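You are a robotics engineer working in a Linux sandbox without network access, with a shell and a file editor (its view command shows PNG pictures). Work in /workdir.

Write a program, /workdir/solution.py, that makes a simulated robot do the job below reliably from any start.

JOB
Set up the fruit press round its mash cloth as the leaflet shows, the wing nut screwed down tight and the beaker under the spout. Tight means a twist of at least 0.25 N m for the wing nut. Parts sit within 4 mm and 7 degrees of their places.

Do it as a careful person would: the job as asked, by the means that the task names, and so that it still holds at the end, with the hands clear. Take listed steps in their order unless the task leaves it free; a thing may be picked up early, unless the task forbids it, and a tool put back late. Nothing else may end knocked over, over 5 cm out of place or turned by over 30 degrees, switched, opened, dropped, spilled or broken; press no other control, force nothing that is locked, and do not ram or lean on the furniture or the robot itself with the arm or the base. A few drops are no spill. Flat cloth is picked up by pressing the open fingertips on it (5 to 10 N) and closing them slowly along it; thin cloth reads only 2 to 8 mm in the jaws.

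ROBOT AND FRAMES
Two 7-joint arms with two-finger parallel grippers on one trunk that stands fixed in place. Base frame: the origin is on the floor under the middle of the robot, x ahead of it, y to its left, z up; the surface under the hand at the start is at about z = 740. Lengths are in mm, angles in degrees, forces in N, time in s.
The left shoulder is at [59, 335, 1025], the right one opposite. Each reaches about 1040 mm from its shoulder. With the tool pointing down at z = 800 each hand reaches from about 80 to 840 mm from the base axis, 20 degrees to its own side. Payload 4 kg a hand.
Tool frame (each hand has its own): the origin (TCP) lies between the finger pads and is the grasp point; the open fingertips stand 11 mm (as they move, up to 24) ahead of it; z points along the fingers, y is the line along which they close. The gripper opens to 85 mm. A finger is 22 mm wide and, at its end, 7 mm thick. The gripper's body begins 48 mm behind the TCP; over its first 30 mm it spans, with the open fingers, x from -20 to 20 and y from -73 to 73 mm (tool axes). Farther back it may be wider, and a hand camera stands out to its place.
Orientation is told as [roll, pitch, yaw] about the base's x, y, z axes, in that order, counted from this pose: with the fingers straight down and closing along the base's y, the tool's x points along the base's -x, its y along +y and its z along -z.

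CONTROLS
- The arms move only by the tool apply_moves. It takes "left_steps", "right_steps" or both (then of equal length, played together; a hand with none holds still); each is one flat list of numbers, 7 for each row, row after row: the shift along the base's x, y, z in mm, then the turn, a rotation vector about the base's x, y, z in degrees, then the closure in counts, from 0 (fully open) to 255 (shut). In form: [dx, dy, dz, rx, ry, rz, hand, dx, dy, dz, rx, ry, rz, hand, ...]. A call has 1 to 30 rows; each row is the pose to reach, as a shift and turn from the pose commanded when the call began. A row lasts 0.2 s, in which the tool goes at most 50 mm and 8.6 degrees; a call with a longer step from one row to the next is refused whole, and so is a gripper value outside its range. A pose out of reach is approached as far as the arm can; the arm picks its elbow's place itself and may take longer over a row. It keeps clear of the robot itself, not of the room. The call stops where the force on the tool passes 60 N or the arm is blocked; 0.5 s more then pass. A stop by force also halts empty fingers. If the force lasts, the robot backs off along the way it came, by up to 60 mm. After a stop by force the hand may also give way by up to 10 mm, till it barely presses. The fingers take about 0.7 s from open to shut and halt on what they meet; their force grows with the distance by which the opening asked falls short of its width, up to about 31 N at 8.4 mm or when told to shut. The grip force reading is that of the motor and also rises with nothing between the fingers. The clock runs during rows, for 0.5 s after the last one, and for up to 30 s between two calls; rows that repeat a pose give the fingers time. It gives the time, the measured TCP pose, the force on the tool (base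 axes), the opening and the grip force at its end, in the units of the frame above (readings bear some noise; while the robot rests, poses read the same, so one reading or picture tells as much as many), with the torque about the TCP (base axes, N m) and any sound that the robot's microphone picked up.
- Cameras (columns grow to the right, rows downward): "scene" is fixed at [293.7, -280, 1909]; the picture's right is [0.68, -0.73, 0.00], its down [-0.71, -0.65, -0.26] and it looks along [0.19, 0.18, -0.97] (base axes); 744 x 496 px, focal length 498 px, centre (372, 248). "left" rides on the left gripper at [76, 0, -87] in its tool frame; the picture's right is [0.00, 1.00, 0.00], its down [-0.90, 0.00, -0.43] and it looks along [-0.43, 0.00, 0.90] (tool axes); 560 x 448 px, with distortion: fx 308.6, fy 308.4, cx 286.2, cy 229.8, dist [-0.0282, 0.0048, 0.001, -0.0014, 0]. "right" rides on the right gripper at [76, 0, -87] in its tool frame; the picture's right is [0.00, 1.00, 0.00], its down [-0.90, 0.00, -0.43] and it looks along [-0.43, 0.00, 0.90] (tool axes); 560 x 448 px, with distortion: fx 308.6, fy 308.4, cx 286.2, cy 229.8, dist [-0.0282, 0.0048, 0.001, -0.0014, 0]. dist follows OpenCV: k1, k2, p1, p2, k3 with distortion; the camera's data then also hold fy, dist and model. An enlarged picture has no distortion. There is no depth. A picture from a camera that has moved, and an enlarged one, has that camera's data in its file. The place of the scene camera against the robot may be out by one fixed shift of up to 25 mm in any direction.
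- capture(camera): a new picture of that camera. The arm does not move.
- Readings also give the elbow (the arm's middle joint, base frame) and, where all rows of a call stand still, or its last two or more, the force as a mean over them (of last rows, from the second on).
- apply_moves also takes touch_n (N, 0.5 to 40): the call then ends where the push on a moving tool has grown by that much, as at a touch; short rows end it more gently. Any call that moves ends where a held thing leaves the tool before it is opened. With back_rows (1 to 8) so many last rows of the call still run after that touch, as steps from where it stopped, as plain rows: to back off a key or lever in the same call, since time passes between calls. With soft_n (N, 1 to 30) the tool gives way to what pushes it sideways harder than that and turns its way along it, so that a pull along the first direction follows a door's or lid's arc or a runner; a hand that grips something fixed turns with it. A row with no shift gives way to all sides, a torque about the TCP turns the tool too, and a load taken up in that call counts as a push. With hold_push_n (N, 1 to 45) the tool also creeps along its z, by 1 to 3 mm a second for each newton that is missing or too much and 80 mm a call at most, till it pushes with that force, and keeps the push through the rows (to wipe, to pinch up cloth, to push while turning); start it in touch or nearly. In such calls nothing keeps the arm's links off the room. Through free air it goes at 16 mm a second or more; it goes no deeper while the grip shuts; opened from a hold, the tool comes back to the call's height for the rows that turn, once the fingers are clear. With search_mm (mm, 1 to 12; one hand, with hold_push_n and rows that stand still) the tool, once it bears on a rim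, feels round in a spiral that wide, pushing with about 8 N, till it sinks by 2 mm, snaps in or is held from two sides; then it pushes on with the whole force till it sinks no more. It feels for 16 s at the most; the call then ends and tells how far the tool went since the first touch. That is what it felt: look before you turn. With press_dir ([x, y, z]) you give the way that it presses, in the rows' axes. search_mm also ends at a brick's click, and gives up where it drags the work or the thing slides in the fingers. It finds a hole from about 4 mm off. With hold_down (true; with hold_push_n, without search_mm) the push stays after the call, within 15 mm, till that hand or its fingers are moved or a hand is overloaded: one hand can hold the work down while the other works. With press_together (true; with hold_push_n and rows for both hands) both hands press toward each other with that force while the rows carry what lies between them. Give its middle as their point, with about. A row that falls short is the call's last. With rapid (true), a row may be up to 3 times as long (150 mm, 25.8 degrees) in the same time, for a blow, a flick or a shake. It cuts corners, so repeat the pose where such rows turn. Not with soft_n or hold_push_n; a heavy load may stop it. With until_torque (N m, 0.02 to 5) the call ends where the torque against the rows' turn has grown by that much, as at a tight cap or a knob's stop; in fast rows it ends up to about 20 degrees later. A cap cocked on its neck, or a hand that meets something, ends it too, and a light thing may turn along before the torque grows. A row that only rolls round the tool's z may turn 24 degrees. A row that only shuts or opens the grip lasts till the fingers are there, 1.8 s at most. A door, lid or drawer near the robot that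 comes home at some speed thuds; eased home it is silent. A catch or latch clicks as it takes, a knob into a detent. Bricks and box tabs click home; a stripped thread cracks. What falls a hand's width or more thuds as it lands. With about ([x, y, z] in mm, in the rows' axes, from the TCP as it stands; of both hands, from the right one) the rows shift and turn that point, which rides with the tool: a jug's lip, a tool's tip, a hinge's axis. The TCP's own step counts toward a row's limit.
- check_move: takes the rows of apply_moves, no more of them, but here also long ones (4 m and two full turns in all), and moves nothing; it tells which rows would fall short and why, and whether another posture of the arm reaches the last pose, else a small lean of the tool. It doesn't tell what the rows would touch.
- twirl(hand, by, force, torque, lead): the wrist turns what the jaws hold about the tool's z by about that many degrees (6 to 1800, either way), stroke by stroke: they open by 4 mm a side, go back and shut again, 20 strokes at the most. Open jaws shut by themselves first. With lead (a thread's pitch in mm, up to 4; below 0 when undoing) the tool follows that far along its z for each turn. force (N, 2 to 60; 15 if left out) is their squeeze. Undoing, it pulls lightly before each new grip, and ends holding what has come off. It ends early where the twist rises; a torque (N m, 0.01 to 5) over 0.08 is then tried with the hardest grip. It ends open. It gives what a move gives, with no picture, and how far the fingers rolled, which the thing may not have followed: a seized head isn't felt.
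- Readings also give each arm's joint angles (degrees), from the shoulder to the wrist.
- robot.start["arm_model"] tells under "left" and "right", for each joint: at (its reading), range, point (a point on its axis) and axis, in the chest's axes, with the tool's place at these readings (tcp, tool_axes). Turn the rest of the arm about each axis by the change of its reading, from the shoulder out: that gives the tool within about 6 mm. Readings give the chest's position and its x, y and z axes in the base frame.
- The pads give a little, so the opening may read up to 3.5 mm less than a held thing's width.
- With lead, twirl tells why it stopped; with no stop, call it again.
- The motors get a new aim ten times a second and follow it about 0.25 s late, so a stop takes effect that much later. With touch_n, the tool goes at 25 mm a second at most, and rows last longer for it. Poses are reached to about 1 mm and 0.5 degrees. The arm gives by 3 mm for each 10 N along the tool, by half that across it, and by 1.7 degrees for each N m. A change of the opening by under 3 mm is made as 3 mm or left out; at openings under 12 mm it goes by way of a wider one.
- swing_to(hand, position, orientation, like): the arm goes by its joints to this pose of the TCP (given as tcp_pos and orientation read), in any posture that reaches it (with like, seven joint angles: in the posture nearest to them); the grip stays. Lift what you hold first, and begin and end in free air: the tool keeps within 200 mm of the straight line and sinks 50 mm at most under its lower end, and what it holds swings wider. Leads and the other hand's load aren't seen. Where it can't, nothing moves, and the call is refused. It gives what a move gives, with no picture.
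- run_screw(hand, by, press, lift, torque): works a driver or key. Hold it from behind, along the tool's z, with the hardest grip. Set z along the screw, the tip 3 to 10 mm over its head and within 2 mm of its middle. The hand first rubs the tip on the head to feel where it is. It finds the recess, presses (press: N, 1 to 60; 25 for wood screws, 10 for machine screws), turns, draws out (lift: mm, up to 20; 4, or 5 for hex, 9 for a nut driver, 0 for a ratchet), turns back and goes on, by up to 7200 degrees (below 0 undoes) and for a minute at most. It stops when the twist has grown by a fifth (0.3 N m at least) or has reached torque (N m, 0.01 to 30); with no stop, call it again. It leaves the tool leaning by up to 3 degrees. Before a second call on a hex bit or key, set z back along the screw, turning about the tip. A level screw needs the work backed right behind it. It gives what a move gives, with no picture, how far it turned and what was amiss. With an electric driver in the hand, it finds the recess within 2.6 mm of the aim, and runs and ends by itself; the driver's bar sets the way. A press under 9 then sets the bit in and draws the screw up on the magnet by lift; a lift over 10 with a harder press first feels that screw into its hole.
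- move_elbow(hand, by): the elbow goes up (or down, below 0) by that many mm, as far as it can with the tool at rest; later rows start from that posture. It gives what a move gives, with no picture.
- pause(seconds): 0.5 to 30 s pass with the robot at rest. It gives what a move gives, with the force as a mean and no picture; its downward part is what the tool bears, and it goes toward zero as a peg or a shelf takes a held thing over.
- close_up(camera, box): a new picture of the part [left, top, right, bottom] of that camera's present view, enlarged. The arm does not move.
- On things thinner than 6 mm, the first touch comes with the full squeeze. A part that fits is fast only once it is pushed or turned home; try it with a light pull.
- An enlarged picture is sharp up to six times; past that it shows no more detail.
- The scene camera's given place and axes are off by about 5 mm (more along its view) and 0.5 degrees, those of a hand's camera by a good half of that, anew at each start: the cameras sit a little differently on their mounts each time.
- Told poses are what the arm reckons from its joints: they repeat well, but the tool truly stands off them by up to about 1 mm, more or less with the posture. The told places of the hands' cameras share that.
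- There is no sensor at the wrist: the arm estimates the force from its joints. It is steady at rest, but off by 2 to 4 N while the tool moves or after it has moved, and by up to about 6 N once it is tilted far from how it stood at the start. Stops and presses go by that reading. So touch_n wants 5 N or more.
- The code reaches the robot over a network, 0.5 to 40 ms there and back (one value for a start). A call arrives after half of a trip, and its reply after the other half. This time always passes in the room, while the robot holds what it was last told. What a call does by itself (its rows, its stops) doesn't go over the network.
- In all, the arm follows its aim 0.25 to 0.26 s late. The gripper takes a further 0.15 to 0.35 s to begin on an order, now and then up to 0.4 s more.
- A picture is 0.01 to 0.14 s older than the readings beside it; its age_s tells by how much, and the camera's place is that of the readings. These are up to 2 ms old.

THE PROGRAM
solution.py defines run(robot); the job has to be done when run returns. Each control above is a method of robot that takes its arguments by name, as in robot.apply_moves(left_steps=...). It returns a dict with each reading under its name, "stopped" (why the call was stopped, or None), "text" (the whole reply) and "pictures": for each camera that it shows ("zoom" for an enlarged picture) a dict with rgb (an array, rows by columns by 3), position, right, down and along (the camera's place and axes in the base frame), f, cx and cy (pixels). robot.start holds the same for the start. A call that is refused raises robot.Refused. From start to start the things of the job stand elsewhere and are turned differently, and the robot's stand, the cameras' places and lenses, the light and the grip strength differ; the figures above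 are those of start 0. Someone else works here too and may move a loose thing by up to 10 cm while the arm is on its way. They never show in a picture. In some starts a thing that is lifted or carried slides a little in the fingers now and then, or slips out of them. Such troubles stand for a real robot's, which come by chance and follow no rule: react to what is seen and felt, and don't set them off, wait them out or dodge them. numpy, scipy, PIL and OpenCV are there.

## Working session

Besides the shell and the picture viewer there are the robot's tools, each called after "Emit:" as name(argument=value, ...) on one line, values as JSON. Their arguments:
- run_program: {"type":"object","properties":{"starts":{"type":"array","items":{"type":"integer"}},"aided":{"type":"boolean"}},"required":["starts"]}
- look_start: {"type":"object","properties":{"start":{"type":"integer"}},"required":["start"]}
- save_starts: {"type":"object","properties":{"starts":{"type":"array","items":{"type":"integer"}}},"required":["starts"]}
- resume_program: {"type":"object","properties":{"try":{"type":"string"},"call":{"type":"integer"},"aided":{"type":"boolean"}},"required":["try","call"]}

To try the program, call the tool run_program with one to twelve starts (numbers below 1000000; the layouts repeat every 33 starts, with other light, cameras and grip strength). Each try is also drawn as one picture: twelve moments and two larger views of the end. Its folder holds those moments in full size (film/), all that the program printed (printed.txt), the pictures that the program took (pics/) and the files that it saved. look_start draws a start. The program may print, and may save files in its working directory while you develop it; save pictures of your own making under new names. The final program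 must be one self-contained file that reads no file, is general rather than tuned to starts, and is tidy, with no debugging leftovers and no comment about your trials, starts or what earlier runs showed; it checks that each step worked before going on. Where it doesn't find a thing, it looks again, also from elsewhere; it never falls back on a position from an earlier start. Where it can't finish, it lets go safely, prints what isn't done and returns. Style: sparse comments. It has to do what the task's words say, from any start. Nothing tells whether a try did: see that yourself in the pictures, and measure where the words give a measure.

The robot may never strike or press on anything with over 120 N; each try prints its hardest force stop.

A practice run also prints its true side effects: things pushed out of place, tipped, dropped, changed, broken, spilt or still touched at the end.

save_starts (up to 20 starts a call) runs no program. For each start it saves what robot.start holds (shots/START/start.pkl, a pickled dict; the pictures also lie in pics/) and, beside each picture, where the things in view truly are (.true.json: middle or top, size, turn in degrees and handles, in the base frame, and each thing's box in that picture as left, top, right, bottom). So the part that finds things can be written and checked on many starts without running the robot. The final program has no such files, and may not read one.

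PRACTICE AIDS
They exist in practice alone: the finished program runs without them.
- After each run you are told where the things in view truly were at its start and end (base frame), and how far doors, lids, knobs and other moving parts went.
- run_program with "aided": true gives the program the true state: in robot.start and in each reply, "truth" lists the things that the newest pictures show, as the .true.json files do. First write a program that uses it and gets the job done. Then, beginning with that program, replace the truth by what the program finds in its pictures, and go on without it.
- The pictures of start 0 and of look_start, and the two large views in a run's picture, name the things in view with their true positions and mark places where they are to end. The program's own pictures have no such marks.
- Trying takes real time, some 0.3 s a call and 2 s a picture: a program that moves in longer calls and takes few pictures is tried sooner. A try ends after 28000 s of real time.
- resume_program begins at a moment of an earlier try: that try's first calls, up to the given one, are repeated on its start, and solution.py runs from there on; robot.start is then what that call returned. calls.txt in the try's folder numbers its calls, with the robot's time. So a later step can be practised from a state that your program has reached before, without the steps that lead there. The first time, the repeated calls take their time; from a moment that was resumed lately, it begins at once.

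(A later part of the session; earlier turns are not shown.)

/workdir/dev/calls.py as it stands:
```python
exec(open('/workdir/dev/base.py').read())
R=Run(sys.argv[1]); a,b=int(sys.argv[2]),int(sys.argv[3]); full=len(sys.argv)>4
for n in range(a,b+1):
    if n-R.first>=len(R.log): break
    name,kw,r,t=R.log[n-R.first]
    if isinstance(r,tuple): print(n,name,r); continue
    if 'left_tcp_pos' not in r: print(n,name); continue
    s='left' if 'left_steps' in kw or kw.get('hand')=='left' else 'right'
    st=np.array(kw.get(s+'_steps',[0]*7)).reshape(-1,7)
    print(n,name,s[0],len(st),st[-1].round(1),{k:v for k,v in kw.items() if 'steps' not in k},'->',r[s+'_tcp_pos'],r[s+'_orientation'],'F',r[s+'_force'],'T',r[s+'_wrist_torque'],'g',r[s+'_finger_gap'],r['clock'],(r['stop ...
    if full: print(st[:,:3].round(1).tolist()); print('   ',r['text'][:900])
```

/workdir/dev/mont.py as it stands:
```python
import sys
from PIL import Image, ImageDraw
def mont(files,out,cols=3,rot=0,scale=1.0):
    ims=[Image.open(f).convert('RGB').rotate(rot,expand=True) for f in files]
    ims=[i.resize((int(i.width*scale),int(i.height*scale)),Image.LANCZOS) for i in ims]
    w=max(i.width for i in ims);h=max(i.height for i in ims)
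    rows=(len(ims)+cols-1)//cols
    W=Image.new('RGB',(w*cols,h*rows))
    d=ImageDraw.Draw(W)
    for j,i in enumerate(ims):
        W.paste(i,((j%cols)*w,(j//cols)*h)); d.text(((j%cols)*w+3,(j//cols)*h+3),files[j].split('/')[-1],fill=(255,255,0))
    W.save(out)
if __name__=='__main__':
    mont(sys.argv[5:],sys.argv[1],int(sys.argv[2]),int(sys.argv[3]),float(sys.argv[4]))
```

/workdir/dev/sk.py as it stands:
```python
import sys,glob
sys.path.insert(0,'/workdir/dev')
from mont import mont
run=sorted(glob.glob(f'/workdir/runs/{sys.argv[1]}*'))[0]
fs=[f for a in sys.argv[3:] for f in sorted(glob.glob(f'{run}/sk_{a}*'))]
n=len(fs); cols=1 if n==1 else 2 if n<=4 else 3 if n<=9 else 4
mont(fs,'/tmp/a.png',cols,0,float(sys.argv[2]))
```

```bash
cd /workdir && awk -F'[][]' '$2>=466 && $2<=520' runs/023_start11/notes.txt | grep -vE "assembly|MARK|elbow|\]   [a-z ]+ \[.* c.* n" | cut -c1-170 | head -24; python dev/calls.py 023_start11 478 496 | cut -c1-220; ls runs/023_start11/sk_4[6-9]*;  python dev/sk.py 023_start11 0.6 47 48 49
```

```text
[467]    roll 105  twist 0.42 F [-2.4 -0.8 -0.9] gap 49.2 lag [-0.22  0.77 -0.11 -0.18 -0.14  1.37]
[467]   stroke -110..105 [-0.03  0.08 -0.01  0.15  0.15  0.19  0.15  0.27  0.5 ] 886.9
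[472]    roll -75 stopped in row 4 ( twist 0.07 F [-1.1  1.2 -0.3] gap 47.9 lag [ 0.18  0.77 -0.11 -0.32 -0.08 -0.01]
[473]    roll -70  twist 0.04 F [-0.1  1.3 -2.7] gap 47.9 lag [-0.12  0.97 -0.31 -0.07 -0.14 -0.11]
[474]    roll -65  twist 0.84 F [-0.3 -0.2 -1.6] gap 49.5 lag [-0.32  1.17 -0.51 -0.35 -0.05  1.58]
[474]   stroke -110..-65 [0.15 0.19 0.15 0.27 0.5  0.06 0.15 0.12 0.92] 899.8
[476]   nut at [  0.19   0.05 220.93] yaw 158 e0.67
[476] === beaker right cost 3.4 width 7 lean 24 clock 902.7
[477]     go right [-9.9, 63.2, -38.2, 54.5, 30.1, 48.4, 13.1] 912.1
[479] confirm beaker [-0.81  0.87 -0.19 -0.   -0.01  0.04] e0.88 c0.87
[482]   gripped None gap 7.6 of 7 force [ 0.5  0.  -0.6] off [-0.02  0.66 -0.42 -0.13 -0.06 -0.08]
[485]   hold [-1.75  1.61 -0.4   0.91  1.04 -0.78] e0.81/0.81/0.55 gap 7.6 f [ 1.3  1.3 -1.1]
[486]     go right [10.2, 62.2, -23.0, 49.0, 1.9, 56.9, 55.1] 926.3
[487]   hold [  1.75  -0.76   5.11  -0.   -30.99   0.23] e0.32/0.29/0.56 gap 7.6 f [-0.7 -0.1 -1.7]
[487] SETBACK, trying again: the beaker has shifted in the fingers
[488]     go right [-9.2, 77.3, -48.7, 48.3, -9.0, 57.1, 92.1] 928.8
[490]   hold [  1.75  -0.73   5.13   0.13 -30.97   0.32] e0.64/0.62/0.56 gap 7.6 f [ 0.1 -1.  -4. ]
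[495] SETBACK, trying again: the beaker met something on its way in
[496]     go right [1.8, 68.8, -10.9, 51.9, -51.1, 63.4, 110.6] 940.7
[497]   hold [  1.78  -0.73   5.13   0.12 -31.04   0.31] e0.64/0.62/0.56 gap 7.6 f [ 2.4 -0.1 -2.2]
[502] SETBACK the beaker met something on its way in
[504]   hold [  1.78  -0.73   5.14   0.12 -31.05   0.32] e0.64/0.62/0.56 gap 7.6 f [ 1.6 -2.2 -4.7]
[506]     go right [93.7, 64.8, 37.9, 75.1, 28.8, 49.7, -109.6] 962.6
[508]   hold [  1.79  -0.78   5.2   -0.01 -30.99   0.34] e0.52/0.50/0.47 gap 7.6 f [1.9 1.5 2.1]
478 move_elbow r 1 [0 0 0 0 0 0 0] {'hand': 'right', 'by': 31.285617003712787} -> [809.9, -215.8, 842.1] [0.0, 24.0, -147.6] F [2.3, 0.7, -0.5] T [-0.18, 0.24, 0.08] g 25.1 914.1 
479 capture
480 apply_moves r 3 [ -0.4   0.3 -13.1   0.1   0.    0.1 180. ] {} -> [809.6, -215.7, 829.0] [0.0, 24.0, -147.6] F [0.8, 1.0, 0.4] T [-0.21, 0.19, 0.05] g 25.1 915.3 
481 apply_moves r 8 [  0.   0. -32.   0.   0.   0. 180.] {'touch_n': 8} -> [809.8, -215.4, 796.7] [0.0, 24.0, -147.6] F [0.4, 0.2, -0.7] T [0.02, 0.14, 0.23] g 25.1 917.4 
482 apply_moves r 2 [  0.   0.   0.   0.   0.   0. 249.] {} -> [809.8, -215.5, 796.9] [0.1, 24.0, -147.5] F [0.5, 0.0, -0.6] T [-0.01, 0.13, 0.23] g 7.6 918.9 
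483 apply_moves r 6 [  0.   0.  25.   0.   0.   0. 249.] {'touch_n': 12} -> [809.8, -215.7, 822.5] [0.1, 24.0, -147.6] F [1.8, 1.4, -1.6] T [-0.14, 0.26, 0.0] g 7.6 920.6 
484 apply_moves r 3 [  0.   0.  20.   0.   0.   0. 249.] {} -> [809.6, -215.8, 842.4] [0.1, 24.0, -147.5] F [1.3, 1.3, -1.1] T [-0.24, 0.21, 0.1] g 7.6 921.7 
485 capture
486 apply_moves r 19 [-88.2 208.8   0.8  -1.2   0.2  42.2 249. ] {} -> [721.6, -6.6, 843.1] [0.5, 23.1, -105.1] F [-0.7, -0.1, -1.7] T [0.0, -0.13, 0.12] g 7.6 926.3 
487 capture
488 apply_moves r 8 [  3.4  -1.9   1.2  31.9  -3.7  15.6 249. ] {} -> [725.0, -9.4, 844.0] [0.6, 54.8, -89.1] F [0.8, 0.0, -3.4] T [0.16, 0.07, 0.16] g 7.6 928.8 
489 move_elbow r 1 [0 0 0 0 0 0 0] {'hand': 'right', 'by': 51.777192374024935} -> [725.0, -8.6, 844.2] [0.4, 54.8, -89.0] F [0.1, -1.0, -4.0] T [0.27, 0.04, 0.11] g 7.6 931.0 
490 capture
491 apply_moves r 7 [  0.3  -0.2 -25.9   0.1  -0.2   0.2 249. ] {'touch_n': 10} -> [725.0, -8.8, 818.1] [0.4, 54.8, -89.1] F [1.3, -0.3, -2.5] T [0.22, 0.15, 0.4] g 7.6 933.3 
492 apply_moves r 5 [-19.   -0.3  -1.    0.    0.    0.  249. ] {'touch_n': 10} -> [715.2, -8.9, 818.6] [1.3, 54.8, -89.0] F [2.8, -0.2, -2.3] T [0.25, 0.17, 0.38] g 7.6 934.8 stopped in row 5 (right hand):
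493 apply_moves r 4 [ -9.   -0.1  -0.5   0.    0.    0.  249. ] {'touch_n': 10} -> [715.0, -10.2, 818.7] [2.0, 54.9, -88.9] F [1.3, -2.1, -2.0] T [0.28, 0.09, 0.33] g 7.6 936.1 stopped in row 4 (right hand):
494 apply_moves r 4 [ 10.2   0.2   0.5   0.    0.    0.  249. ] {'touch_n': 12} -> [724.9, -9.2, 819.2] [2.0, 54.8, -88.8] F [0.6, -0.1, -3.5] T [0.14, 0.21, 0.25] g 7.6 937.4 
495 apply_moves r 7 [ -0.   0.  26.   0.   0.   0. 249.] {'touch_n': 12} -> [724.5, -9.9, 845.0] [2.0, 54.8, -88.8] F [1.5, -1.3, -3.2] T [0.26, 0.18, 0.18] g 7.6 939.3 
496 apply_moves r 4 [ -0.4   0.7  -0.   -0.1   0.   -0.  249. ] {} -> [724.7, -8.6, 845.0] [2.1, 54.7, -88.8] F [2.4, -0.1, -2.2] T [0.06, 0.13, 0.35] g 7.6 940.7 
runs/023_start11/sk_476_nut0.jpg
runs/023_start11/sk_479_confirm0.jpg
runs/023_start11/sk_487_sight0.jpg
runs/023_start11/sk_490_sight0.jpg
runs/023_start11/sk_497_sight0.jpg
```

View /tmp/a.png

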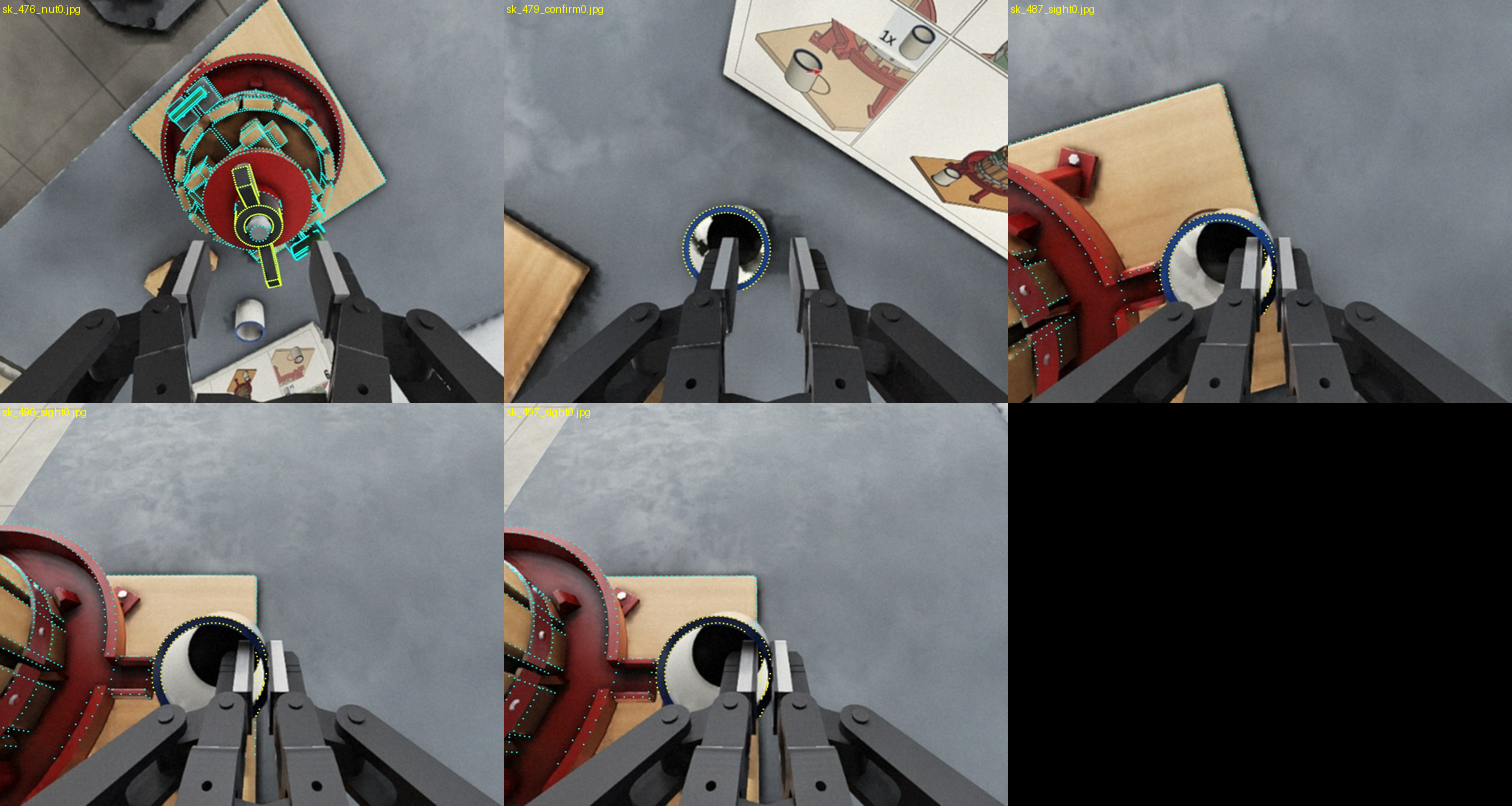

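```bash
cd /workdir; wc -l src/*.py; ls dev runs | head -100
```

```text
   173 src/10_geom.py
   173 src/20_parts.py
   126 src/25_hand.py
   174 src/30_view.py
   262 src/35_fit.py
   301 src/40_plan.py
    47 src/45_places.py
   190 src/50_rig.py
   204 src/60_scene.py
   250 src/70_handle.py
    97 src/75_nut.py
   143 src/80_job.py
  2140 total
dev:
b2.pkl
b3.pkl
base.py
bundle.py
calls.py
core.py
e1.py
e2.py
e3.py
e4.py
e5.py
e6.py
e7.py
e8.py
ed.py
lib0.py
mk.sh
models0.py
mont.py
rec.py
rect.py
res.py
rv.py
sk.py
t_cal.py
t_find.py
t_plan.py
t_scores.py
t_survey.py
truth.py

runs:
002_start0
003_start0
004_start0
005_start0
006_start0
007_start0
008_start2
009_start1
009_start10
009_start11
009_start2
010_start2
011_start2
012_start2
013_start2
014_start2
015_start2
016_start2
017_start2
018_start2
019_start2
020_start0
020_start1
020_start11
020_start16
021_start16
022_start16
023_start1
023_start11
023_start16
023_start3
023_start4
023_start9
```

```bash
cd /workdir; cat src/10_geom.py src/20_parts.py src/25_hand.py
```

```text
"""Sets up the fruit press: basket, staples, boards, blocks, plate, wing nut and beaker."""
import contextlib
import functools
import itertools
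import re

import cv2
import numpy as np
from numpy.linalg import inv as inverse
from scipy.ndimage import map_coordinates
from scipy.spatial import ConvexHull, cKDTree
from scipy.spatial.transform import Rotation

TABLE = 740.0
FAR = 72.0
UP = np.array([0.0, 0.0, 1.0])
DOWNWARD = np.diag([-1.0, 1.0, -1.0])
np.set_printoptions(suppress=True, linewidth=200, precision=2)  # dev
note = print  # dev
sketch = mark = lambda *a, **k: None  # dev


# ---------------------------------------------------------------- poses (4 x 4, mm and degrees)

def unit(v):
    v = np.asarray(v, float)
    return v / np.maximum(np.linalg.norm(v, axis=-1, keepdims=True), 1e-12)


def shift(x=0.0, y=0.0, z=0.0):
    T = np.eye(4)
    T[:3, 3] = x, y, z
    return T


def turn(x=0.0, y=0.0, z=0.0):
    T = np.eye(4)
    T[:3, :3] = Rotation.from_rotvec([x, y, z], degrees=True).as_matrix()
    return T


def apply(T, points):
    return np.asarray(points, float) @ T[:3, :3].T + T[:3, 3]


def difference(A, B):
    """Shift and rotation vector, in the base's axes, that take pose A to pose B."""
    return np.r_[B[:3, 3] - A[:3, 3], Rotation.from_matrix(B[:3, :3] @ A[:3, :3].T).as_rotvec(degrees=True)]


def moved(T, step):
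    out = turn(*step[3:]) @ T
    out[:3, 3] = T[:3, 3] + step[:3]
    return out


def raised(T, dz):
    return shift(z=dz) @ T


def heading(T):
    return np.degrees(np.arctan2(T[1, 0], T[0, 0]))


def tilt(T):
    return np.degrees(np.arccos(np.clip(T[2, 2], -1, 1)))


def wrap(angle, period=360.0):
    return (angle + period / 2) % period - period / 2


def arc(radius, start=0.0, end=360.0, count=36, centre=(0.0, 0.0)):
    a = np.radians(np.linspace(start, end, count, endpoint=end - start != 360))
    return np.c_[radius * np.cos(a), radius * np.sin(a)] + centre


def rectangle(x0, x1, y0, y1):
    return np.array([[x0, y0], [x1, y0], [x1, y1], [x0, y1]], float)


# ---------------------------------------------------------------- shapes

class Shape:
    """A rigid thing: samples of its edges, for fitting, and convex solids, for hiding and outlines."""

    def __init__(self, spacing=2.0):
        self.spacing = spacing
        self.rows, self.solids, self.paints = [], [], []

    def edge(self, a, b, n1, n2, soft=False):
        a, b = np.asarray(a, float), np.asarray(b, float)
        length = np.linalg.norm(b - a)
        count = max(1, int(round(length / self.spacing)))
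        for s in (np.arange(count) + 0.5) / count:
            self.rows.append(np.r_[a + s * (b - a), unit(b - a), n1, n2, soft, length / count])

    def prism(self, outline, z0, z1, T=np.eye(4), paint=None, edges="tbs"):
        """Outline (anticlockwise; clockwise for a hole) drawn out along z, with top, bottom and side edges."""
        outline = np.asarray(outline, float)
        low, high = (apply(T, np.c_[outline, np.full(len(outline), z)]) for z in (z0, z1))
        axis = T[:3, 2]
        normals = unit(np.cross(np.roll(low, -1, 0) - low, axis))
        for i in range(len(outline)):
            j = (i + 1) % len(outline)
            if "t" in edges:
                self.edge(high[i], high[j], normals[i], axis)
            if "b" in edges:
                self.edge(low[i], low[j], normals[i], -axis)
            if "s" in edges:
                self.edge(low[j], high[j], normals[i], normals[j], normals[i] @ normals[j] > 0.9)
        if paint:
            self.solid(np.r_[low, high], paint)

    def solid(self, corners, paint):
        self.solids.append(np.asarray(corners, float))
        self.paints.append(paint)

    def finish(self):
        rows = np.array(self.rows).reshape(-1, 14)
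        self.points, self.tangents, self.n1, self.n2 = (rows[:, i:i + 3] for i in (0, 3, 6, 9))
        self.soft, self.lengths = rows[:, 12] > 0, rows[:, 13]
        planes = [np.unique(ConvexHull(s).equations.round(5), axis=0) for s in self.solids]
        self.planes = np.concatenate(planes)
        self.firsts = np.cumsum([0] + [len(p) for p in planes[:-1]])
        self.corners = np.concatenate(self.solids)
        ends = np.cumsum([len(s) for s in self.solids])
        self.parts = [slice(end - len(s), end) for end, s in zip(ends, self.solids)]
        self.low, self.high = self.corners.min(0), self.corners.max(0)
        self.middle = (self.low + self.high) / 2
        self.radius = np.linalg.norm(self.corners - self.middle, axis=1).max()
        return self

    def hides(self, points, eye, margin=0.0):
        """Whether the solids, grown by margin, lie between these points and the eye (own frame)."""
        depth = points @ self.planes[:, :3].T + self.planes[:, 3] - margin
        rate = (eye - points) @ self.planes[:, :3].T
        t = -depth / np.where(np.abs(rate) < 1e-9, 1e-9, rate)
        enter = np.maximum.reduceat(np.where(rate <= -1e-9, t, 0.0), self.firsts, axis=1)
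        leave = np.minimum.reduceat(np.where(rate > -1e-9, t, 1.0), self.firsts, axis=1)
        return (np.maximum(enter, 0) < np.minimum(leave, 1)).any(1)

    def field(self):
        """A grid of the distance to the solids, out to FAR, and its spacing."""
        step = max(1.5, self.radius / 65)
        grid = np.full(((self.high - self.low + 2 * FAR) / step).astype(int) + 2, FAR, np.float32)
        for corners, planes in zip(self.solids, np.split(self.planes.astype(np.float32), self.firsts[1:])):
            first, last = (corners.min(0) - self.low) // step, (corners.max(0) - self.low + 2 * FAR) // step + 1
            box = tuple(slice(int(a), int(b)) for a, b in zip(first, last))
            x, y, z = ((axis * step + low - FAR).astype(np.float32) for axis, low in zip(np.ogrid[box], self.low))
            depth = functools.reduce(np.maximum, ((a * x + b * y) + (c * z + d) for a, b, c, d in planes))
            out = [np.maximum(np.maximum(c.min() - axis, axis - c.max()), 0) for axis, c in zip((x, y, z), corners.T)]
            beyond = np.sqrt(out[0] ** 2 + out[1] ** 2 + out[2] ** 2)
            grid[box] = np.minimum(grid[box], np.where(beyond > 0, np.maximum(depth, beyond), depth))
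        return grid, step

    def distance(self, points):
        """A lower bound of the distance from the points (own frame) to the solids."""
        grid, step = self.field
        return map_coordinates(grid, ((points - self.low + FAR) / step).T, order=1, cval=FAR)

    def facing(self, eye):
        """Indices of the edge samples that an eye (own frame) can see."""
        sight = unit(eye - self.points)
        a, b = (sight * self.n1).sum(1), (sight * self.n2).sum(1)
        show = np.where(self.soft, a * b < 0, np.maximum(a, b) > 0.05)
        show &= np.abs((sight * self.tangents).sum(1)) < 0.97
        index = np.flatnonzero(show)
        lifted = self.points[index] + 0.3 * unit(self.n1[index] + self.n2[index])
        return index[~self.hides(lifted, eye, -0.05)]


# ---------------------------------------------------------------- the parts (z up, origin at the bottom)

ON_EDGE = turn(x=90)
TRAY_FLOOR, CLOTH_TOP, SPINDLE_TOP = 78.0, 148.0, 246.0
LUG_HOLE, LUG_TOP = np.array([10.0, 76.0]), 84.0
NOTCH, BATTEN_TOP = 24.0, 26.0
BEAKER_SPOT = np.array([0.0, -126.0, 14.0])


def base_shape():
    """Origin on the spindle's axis; the spout points along -y."""
    shape = Shape(5.0)
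    shape.prism(rectangle(-115, 115, -165, 110), 0, 12, paint="wood", edges="ts")
    shape.prism(rectangle(-113, 113, -163, 108), 12, 14, paint="wood", edges="")
    for angle in (90, 210, 330):
        shape.prism(rectangle(78, 112, -12, 12), 14, 18, turn(z=angle), "red", edges="")
        shape.prism(rectangle(74, 96, -8, 8), 18, 74, turn(z=angle), "red", edges="")
    shape.prism(arc(94, count=24), 73, TRAY_FLOOR, paint="red", edges="")
    outer, inner = arc(97, -85, 265, 25), arc(92, -85, 265, 25)
    for k in range(24):
        shape.prism([inner[k], outer[k], outer[k + 1], inner[k + 1]], TRAY_FLOOR, 93, paint="red", edges="")
    shape.prism(np.r_[arc(96.9, -85, 265, 61), arc(91.6, 265, -85, 61)], TRAY_FLOOR, 93, edges="t")
    shape.prism(rectangle(-9.5, 9.5, -112.5, -95), 75, 86, paint="red", edges="ts")
    shape.solid(np.r_[np.c_[arc(53.2, count=20), np.full(20, TRAY_FLOOR)], np.c_[arc(53.2, count=20), np.full(20, 138)],
                      np.c_[arc(47, count=20), np.full(20, CLOTH_TOP)]], "cloth")
    shape.spacing = 2.0
    shape.prism(arc(6.9, count=24), CLOTH_TOP, SPINDLE_TOP - 3, paint="steel", edges="s")
    shape.prism(arc(5.2, count=16), SPINDLE_TOP - 3, SPINDLE_TOP + 0.4, paint="steel", edges="t")
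    return shape.finish()


def basket_shape():
    """Origin on the basket's axis; the middle stave stands on +x."""
    shape = Shape(3.0)
    for k in range(-3, 4):
        shape.prism(rectangle(56.3, 63.1, -10.4, 10.4), 0, 92, turn(z=25.2 * k), "wood")
    hoop = arc(63.9, -86, 86, 15)
    for z0, z1 in ((12, 26), (69, 83)):
        for a, b in zip(hoop, hoop[1:]):
            shape.prism([0.98 * a, a, b, 0.98 * b], z0, z1, paint="steel", edges="")
            for z, way in ((z0, -UP), (z1, UP)):
                shape.edge(np.r_[a, z], np.r_[b, z], np.r_[unit(a + b), 0], way)
    shape.spacing = 1.5
    for k in (1, -1):
        add_lug(shape, shift(*LUG_HOLE * [1, k], LUG_TOP) @ turn(z=90 - 90 * k))
    return shape.finish()


def add_lug(shape, T=np.eye(4)):
    """Origin at the mouth of the hole; the lug points along +y."""
    shape.prism(rectangle(-8, 8, -11.5, 7.9), -10.8, 0, T, "steel")
    shape.prism(arc(3.35, count=16)[::-1], -10.8, 0, T, edges="t")
    return shape


def add_bar(shape, z0, z1, notched_below, T):
    top = [(40, z1), (33.5, z1), (32, z1 - 3), (16, z1 - 3), (14.5, z1)]
    top += [(-x, z) for x, z in top[::-1]]
    bottom = [(-x, z0 + z1 - z) for x, z in top] if notched_below else [(-40, z0), (40, z0)]
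    shape.prism(bottom + top, -7, 7, T @ ON_EDGE)
    shape.prism(rectangle(-40, 40, z0 + 3 * notched_below, z1 - 3), -7, 7, T @ ON_EDGE, "wood", edges="")
    for x0, x1 in ((-40, -33.5), (-14.5, 14.5), (33.5, 40)):
        shape.prism(rectangle(x0, x1, z0, z1), -7, 7, T @ ON_EDGE, "wood", edges="")


def board_shape():
    """Origin at the middle of the full disc; the round side is +x."""
    shape = Shape(2.0)
    rim = arc(55, -89.5, 89.5, 25)
    shape.prism(np.r_[rim, [(0.4, 8), (7.8, 8), (7.8, -8), (0.4, -8)]], 0, 11.8)
    shape.prism(arc(55, -81.8, 81.8, 15), 0, 11.8, paint="wood", edges="")
    for k in (1, -1):
        shape.prism(rectangle(0.4, 8, *sorted((8 * k, 54.5 * k))), 0, 11.8, paint="wood", edges="")
    add_bar(shape, 11.8, BATTEN_TOP, False, shift(NOTCH) @ turn(z=90))
    return shape.finish()


def block_shape():
    shape = Shape(1.5)
    add_bar(shape, 0, 20, True, np.eye(4))
    return shape.finish()


def plate_shape():
    shape = Shape()
    shape.prism(arc(37, count=48), 0, 8, paint="red")
    shape.prism(arc(15, count=32), 8, 20, paint="red")
    shape.prism(arc(7.8, count=24)[::-1], 0, 20, edges="t")
    return shape.finish()


def nut_shape():
    shape = Shape(1.2)
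    shape.prism(arc(13.8, count=32), 0, 18, paint="dark")
    shape.prism(arc(8.4, count=24)[::-1], 0, 18, edges="t")
    for angle in (0, 180):
        wing = [(12.5, 3.8), (35.4, 9.4), (39.5, 25.7), (31, 29.5), (12.5, 16)]
        shape.prism(wing, -3.85, 3.85, turn(z=angle) @ ON_EDGE, "dark")
    return shape.finish()


def staple_shape():
    """Origin under the middle of the head."""
    shape = Shape(0.8)
    side = [(1.8, 0), (3, 1.2), (3, 14.8), (1.8, 16)]
    shape.prism(side + [(-y, z) for y, z in side[::-1]], -14.8, 14.8, turn(z=90) @ ON_EDGE, "green")
    for x in (-10, 10):
        shape.prism(arc(2.0, count=16, centre=(x, 0)), -22, 0, paint="steel", edges="sb")
    return shape.finish()


def box_shape(outline, height, spacing=100.0):
    shape = Shape(spacing)
    shape.prism(outline, 0, height, paint="wood")
    return shape.finish()


def beaker_shape():
    shape = Shape()
    shape.prism(arc(25), 0, 49.8, edges="bs")
    shape.prism(arc(25), 0, 3, paint="white", edges="")
    ring = arc(1, count=18)
    for a, b in zip(ring, np.roll(ring, -1, 0)):
        shape.prism([22 * a, 25 * a, 25 * b, 22 * b], 3, 49.8, paint="white", edges="")
        shape.prism([21.9 * a, 25.8 * a, 25.8 * b, 21.9 * b], 49.8, 52.5, paint="blue", edges="")
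    shape.prism(arc(25.8), 49.8, 52.5, edges="tb")
    shape.prism(arc(21.9)[::-1], 49.8, 52.5, edges="t")
    return shape.finish()


def leaflet_shape():
    """Origin at the middle of the sheet's lower edge; it leans back along +x."""
    shape = Shape(8.0)
    shape.prism(rectangle(0, 3, -212, 212), 0, 299, turn(y=30), "paper")
    return shape.finish()


class Kind:
    """A sort of thing: its shape, telling colours, the turn after which it looks the same, and its count."""

    def __init__(self, name, shape, paints, period, count, least_area, least_score=0.3):
        self.name, self.shape, self.paints = name, shape, paints
        self.period, self.count, self.least_area, self.least_score = period, count, least_area, least_score
        self.upright = shift(z=-shape.low[2])


BASE = Kind("press base", base_shape(), ["red", "wood"], 360, 1, 6000, 0.12)
LEAFLET = Kind("leaflet", leaflet_shape(), ["paper"], 360, 1, 15000, 0.12)
BASKET = Kind("basket half", basket_shape(), ["wood"], 360, 2, 1200, 0.22)
HOLDER = Kind("staple block", box_shape(rectangle(-58, 58, -20, 20), 30, 2.5), ["wood"], 180, 1, 2000)
BOARD = Kind("half board", board_shape(), ["wood"], 360, 2, 2000)
BLOCK = Kind("notched block", block_shape(), ["wood"], 180, 4, 500, 0.24)
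PLATE = Kind("pressure plate", plate_shape(), ["red"], 15, 1, 1500)
BEAKER = Kind("beaker", beaker_shape(), ["blue"], 15, 1, 60, 0.2)
NUT = Kind("wing nut", nut_shape(), ["dark"], 180, 1, 300, 0.15)
STAPLE = Kind("staple", staple_shape(), ["green"], 180, 2, 60, 0.2)
LUG = Kind("lug", add_lug(Shape(0.8)).finish(), [], 360, 0, 0)
UNSEEN = Kind("whatever stands on the table", box_shape(rectangle(380, 1200, -800, 800), 265), [], 360, 0, 0)
LOOSE = (BASKET, HOLDER, BOARD, PLATE, BLOCK, BEAKER, NUT)


class Thing:
    def __init__(self, kind, pose):
        self.kind, self.shape, self.pose = kind, kind.shape, pose
        self.place, self.bad_grips = None, []


def likenesses(kind):
    """The turns of a part after which it looks the same."""
    turns = [turn(z=yaw) for yaw in range(0, 360, kind.period)]
    return turns + [T @ shift(z=20) @ turn(x=180) for T in turns] if kind is BLOCK else turns


# ---------------------------------------------------------------- the robot's own geometry

SHOULDER = np.array([60.0, 330.0, 1024.7])
UPPER_ARM, FOREARM, HAND_LENGTH = 421.0, 314.3, 309.5
LENS = np.array([76.0, 0.0, -87.0])
LENS_TILT = 25.5
OPEN = 85.2
SIDES = {"left": 1, "right": -1}


def fingertip(gap):
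    """How far the fingertips stand ahead of the TCP at this opening."""
    return np.sqrt(57.0 ** 2 - (37.0 - (OPEN - gap) / 2) ** 2) - 32.4


def finger_outlines(gap):
    """Outlines in the tool's (y, z), with their half widths along x, of one finger's pieces."""
    y, z = gap / 2, fingertip(gap)
    swing = np.radians(45.0 * (OPEN - gap) / OPEN - 7)
    knuckle = np.array([30.6 + 31.7 * np.cos(swing), -83.0 + 31.7 * np.sin(swing)])
    joint = np.array([y + 6.0, z - 44.0])
    return [(rectangle(y, y + 7, z - 37.5, z), 11.0),
            (rectangle(y + 7, y + 13.5, z - 42, z - 6.5), 8.5),
            (np.array([(y + 13.5, z - 39), (y + 13.5, z - 54), (y + 28, z - 54), (y + 28, z - 44.5)]), 13.5),
            (np.r_[arc(6.5, count=8, centre=(y + 25, z - 50)), arc(6.5, count=8, centre=knuckle)], 13.5),
            (np.r_[arc(6.0, count=8, centre=joint), arc(6.0, count=8, centre=(13, -77))], 15.5)]


@functools.lru_cache(maxsize=None)
def gripper_shape(gap):
    """The fingers as the hand's own camera sees them."""
    shape = Shape(1.5)
    for side in (0, 180):
        frame = turn(z=side) @ turn(z=90) @ turn(x=90)
        for outline, half in finger_outlines(gap):
            shape.prism(outline, -half, half, frame, "dark", edges="")
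    shape.prism(rectangle(-20, 20, -38, 38), -100, -48, paint="dark", edges="")
    return shape.finish()


@functools.lru_cache(maxsize=None)
def gripper_balls(gap):
    """Balls (x, y, z, radius) in the tool's frame that stand for the hand, its camera and the wrist."""
    balls = []
    for outline, half in finger_outlines(gap):
        ring = outline[ConvexHull(outline).vertices]
        for a, b in zip(ring, np.roll(ring, -1, 0)):
            for s in np.arange(0, 1, 1 / np.ceil(np.linalg.norm(b - a) / 8)):
                y, z = a + s * (b - a)
                balls += [(x, k * y, z, 0) for x in (-half, 0, half) for k in (1, -1)]
    for z, width, half in ((-54, 18, 13.5), (-66, 27, 13.5), (-78, 35, 13.5), (-92, 32, 10)):
        balls += [(x, y, z, 6) for x in (-half, half) for y in np.linspace(-width, width, 7)]
    balls += [(x, y, -108, 9) for x, y in arc(29, count=12)]
    balls += [(-44, y, z, 13) for y in (-7, 7) for z in (-93, -116)]
    balls += [(82, 0, -100, 22), (55, 0, -116, 9), (60, -22, -160, 28), (60, 22, -160, 28)]
    balls += [(0, 0, -z, 42) for z in range(140, 320, 28)]
    return np.array(balls, float)


def posture(side, poses):
    """Wrist distance, the last three joint angles and the elbow for these tool poses, elbow up."""
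    mirror = np.array([1.0, side, 1.0])
    axes = poses[..., :3, :3] * mirror[:, None] * mirror
    wrist = poses[..., :3, 3] * mirror - HAND_LENGTH * axes[..., 2] - SHOULDER
    span = np.linalg.norm(wrist, axis=-1)
    out = unit(wrist)
    rise = unit(UP - out[..., 2:] * out)
    cos = np.clip((UPPER_ARM ** 2 + span ** 2 - FOREARM ** 2) / (2 * UPPER_ARM * span), -1, 1)[..., None]
    elbow = UPPER_ARM * (cos * out + np.sqrt(1 - cos ** 2) * rise)
    fore, hinge = unit(wrist - elbow), np.cross(rise, out)
    local = np.stack([np.cross(hinge, fore), hinge, fore], -2) @ (axes * [-1, -1, 1])
    roll = np.degrees(np.arctan2(local[..., 1, 2], local[..., 0, 2]))
    bend = np.degrees(np.arccos(np.clip(local[..., 2, 2], -1, 1)))
    spin = np.degrees(np.arctan2(local[..., 2, 1], -local[..., 2, 0]))
    return span, roll, bend, spin, (elbow + SHOULDER) * mirror


def strain(side, poses, in_passing=False):
    """Zero for a pose that comes easily to the arm, one at the edge of what it should be asked."""
    span, roll, bend, spin, _ = posture(side, poses)
    terms = [np.interp(span, (660, 718, 726, 729, 800), (0, 0.9, 1, 1.12, 3)), (310 - span) / 40,
             (bend - 100) / 12, (35 - bend) / 20, (np.abs(roll) - 70) / 35]
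    if in_passing:
        return np.maximum(np.max(terms, axis=0), 0) / 1.12
    return np.maximum(np.max(terms + [(np.abs(spin) - 140) / 27], axis=0), 0)


def bearing(side, position):
    return np.degrees(np.arctan2(position[..., 1] - side * SHOULDER[1], position[..., 0] - SHOULDER[0]))


def to_course(side, pose, last_joint=None):
    """Position, spin and lean of a pose; the spin counts from the wrist's stop, so blends never cross it."""
    pointing = pose[:3, 2]
    lean = Rotation.from_rotvec(unit(np.cross(-UP, pointing)) * np.arccos(np.clip(-pointing[2], -1, 1)))
    yaw = heading(lean.inv().as_matrix() @ pose[:3, :3] @ DOWNWARD)
    rough = 180 - side * (posture(side, pose)[3] if last_joint is None else last_joint)
    spin = rough + wrap(yaw - bearing(side, pose[:3, 3]) - rough)
    return np.r_[pose[:3, 3], spin, (lean.as_rotvec(degrees=True) @ turn(z=yaw)[:3, :3])[:2]]


def from_course(side, courses):
    courses = np.atleast_2d(courses)
    yaw = courses[:, 3] + bearing(side, courses[:, :3])
    turns = (Rotation.from_rotvec(yaw[:, None] * UP, degrees=True)
             * Rotation.from_rotvec(np.c_[courses[:, 4:], np.zeros(len(courses))], degrees=True))
    poses = np.tile(np.eye(4), (len(courses), 1, 1))
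    poses[:, :3, :3] = turns.as_matrix() @ DOWNWARD
    poses[:, :3, 3] = courses[:, :3]
    return poses


def tool_pose(position, yaw, pitch=0.0):
    pose = shift(*position) @ turn(z=yaw) @ turn(y=pitch)
    pose[:3, :3] = pose[:3, :3] @ DOWNWARD
    return pose


def viewpoint(target, distance, yaw, elevation, above_centre=8.0):
    """The tool pose whose camera looks at the target from this distance, heading and elevation."""
    pose = tool_pose((0, 0, 0), yaw, LENS_TILT - 90 + elevation - above_centre)
    eye = target - distance * (turn(z=yaw) @ turn(y=elevation))[:3, 0]
    pose[:3, 3] = eye - pose[:3, :3] @ LENS
    return pose
```

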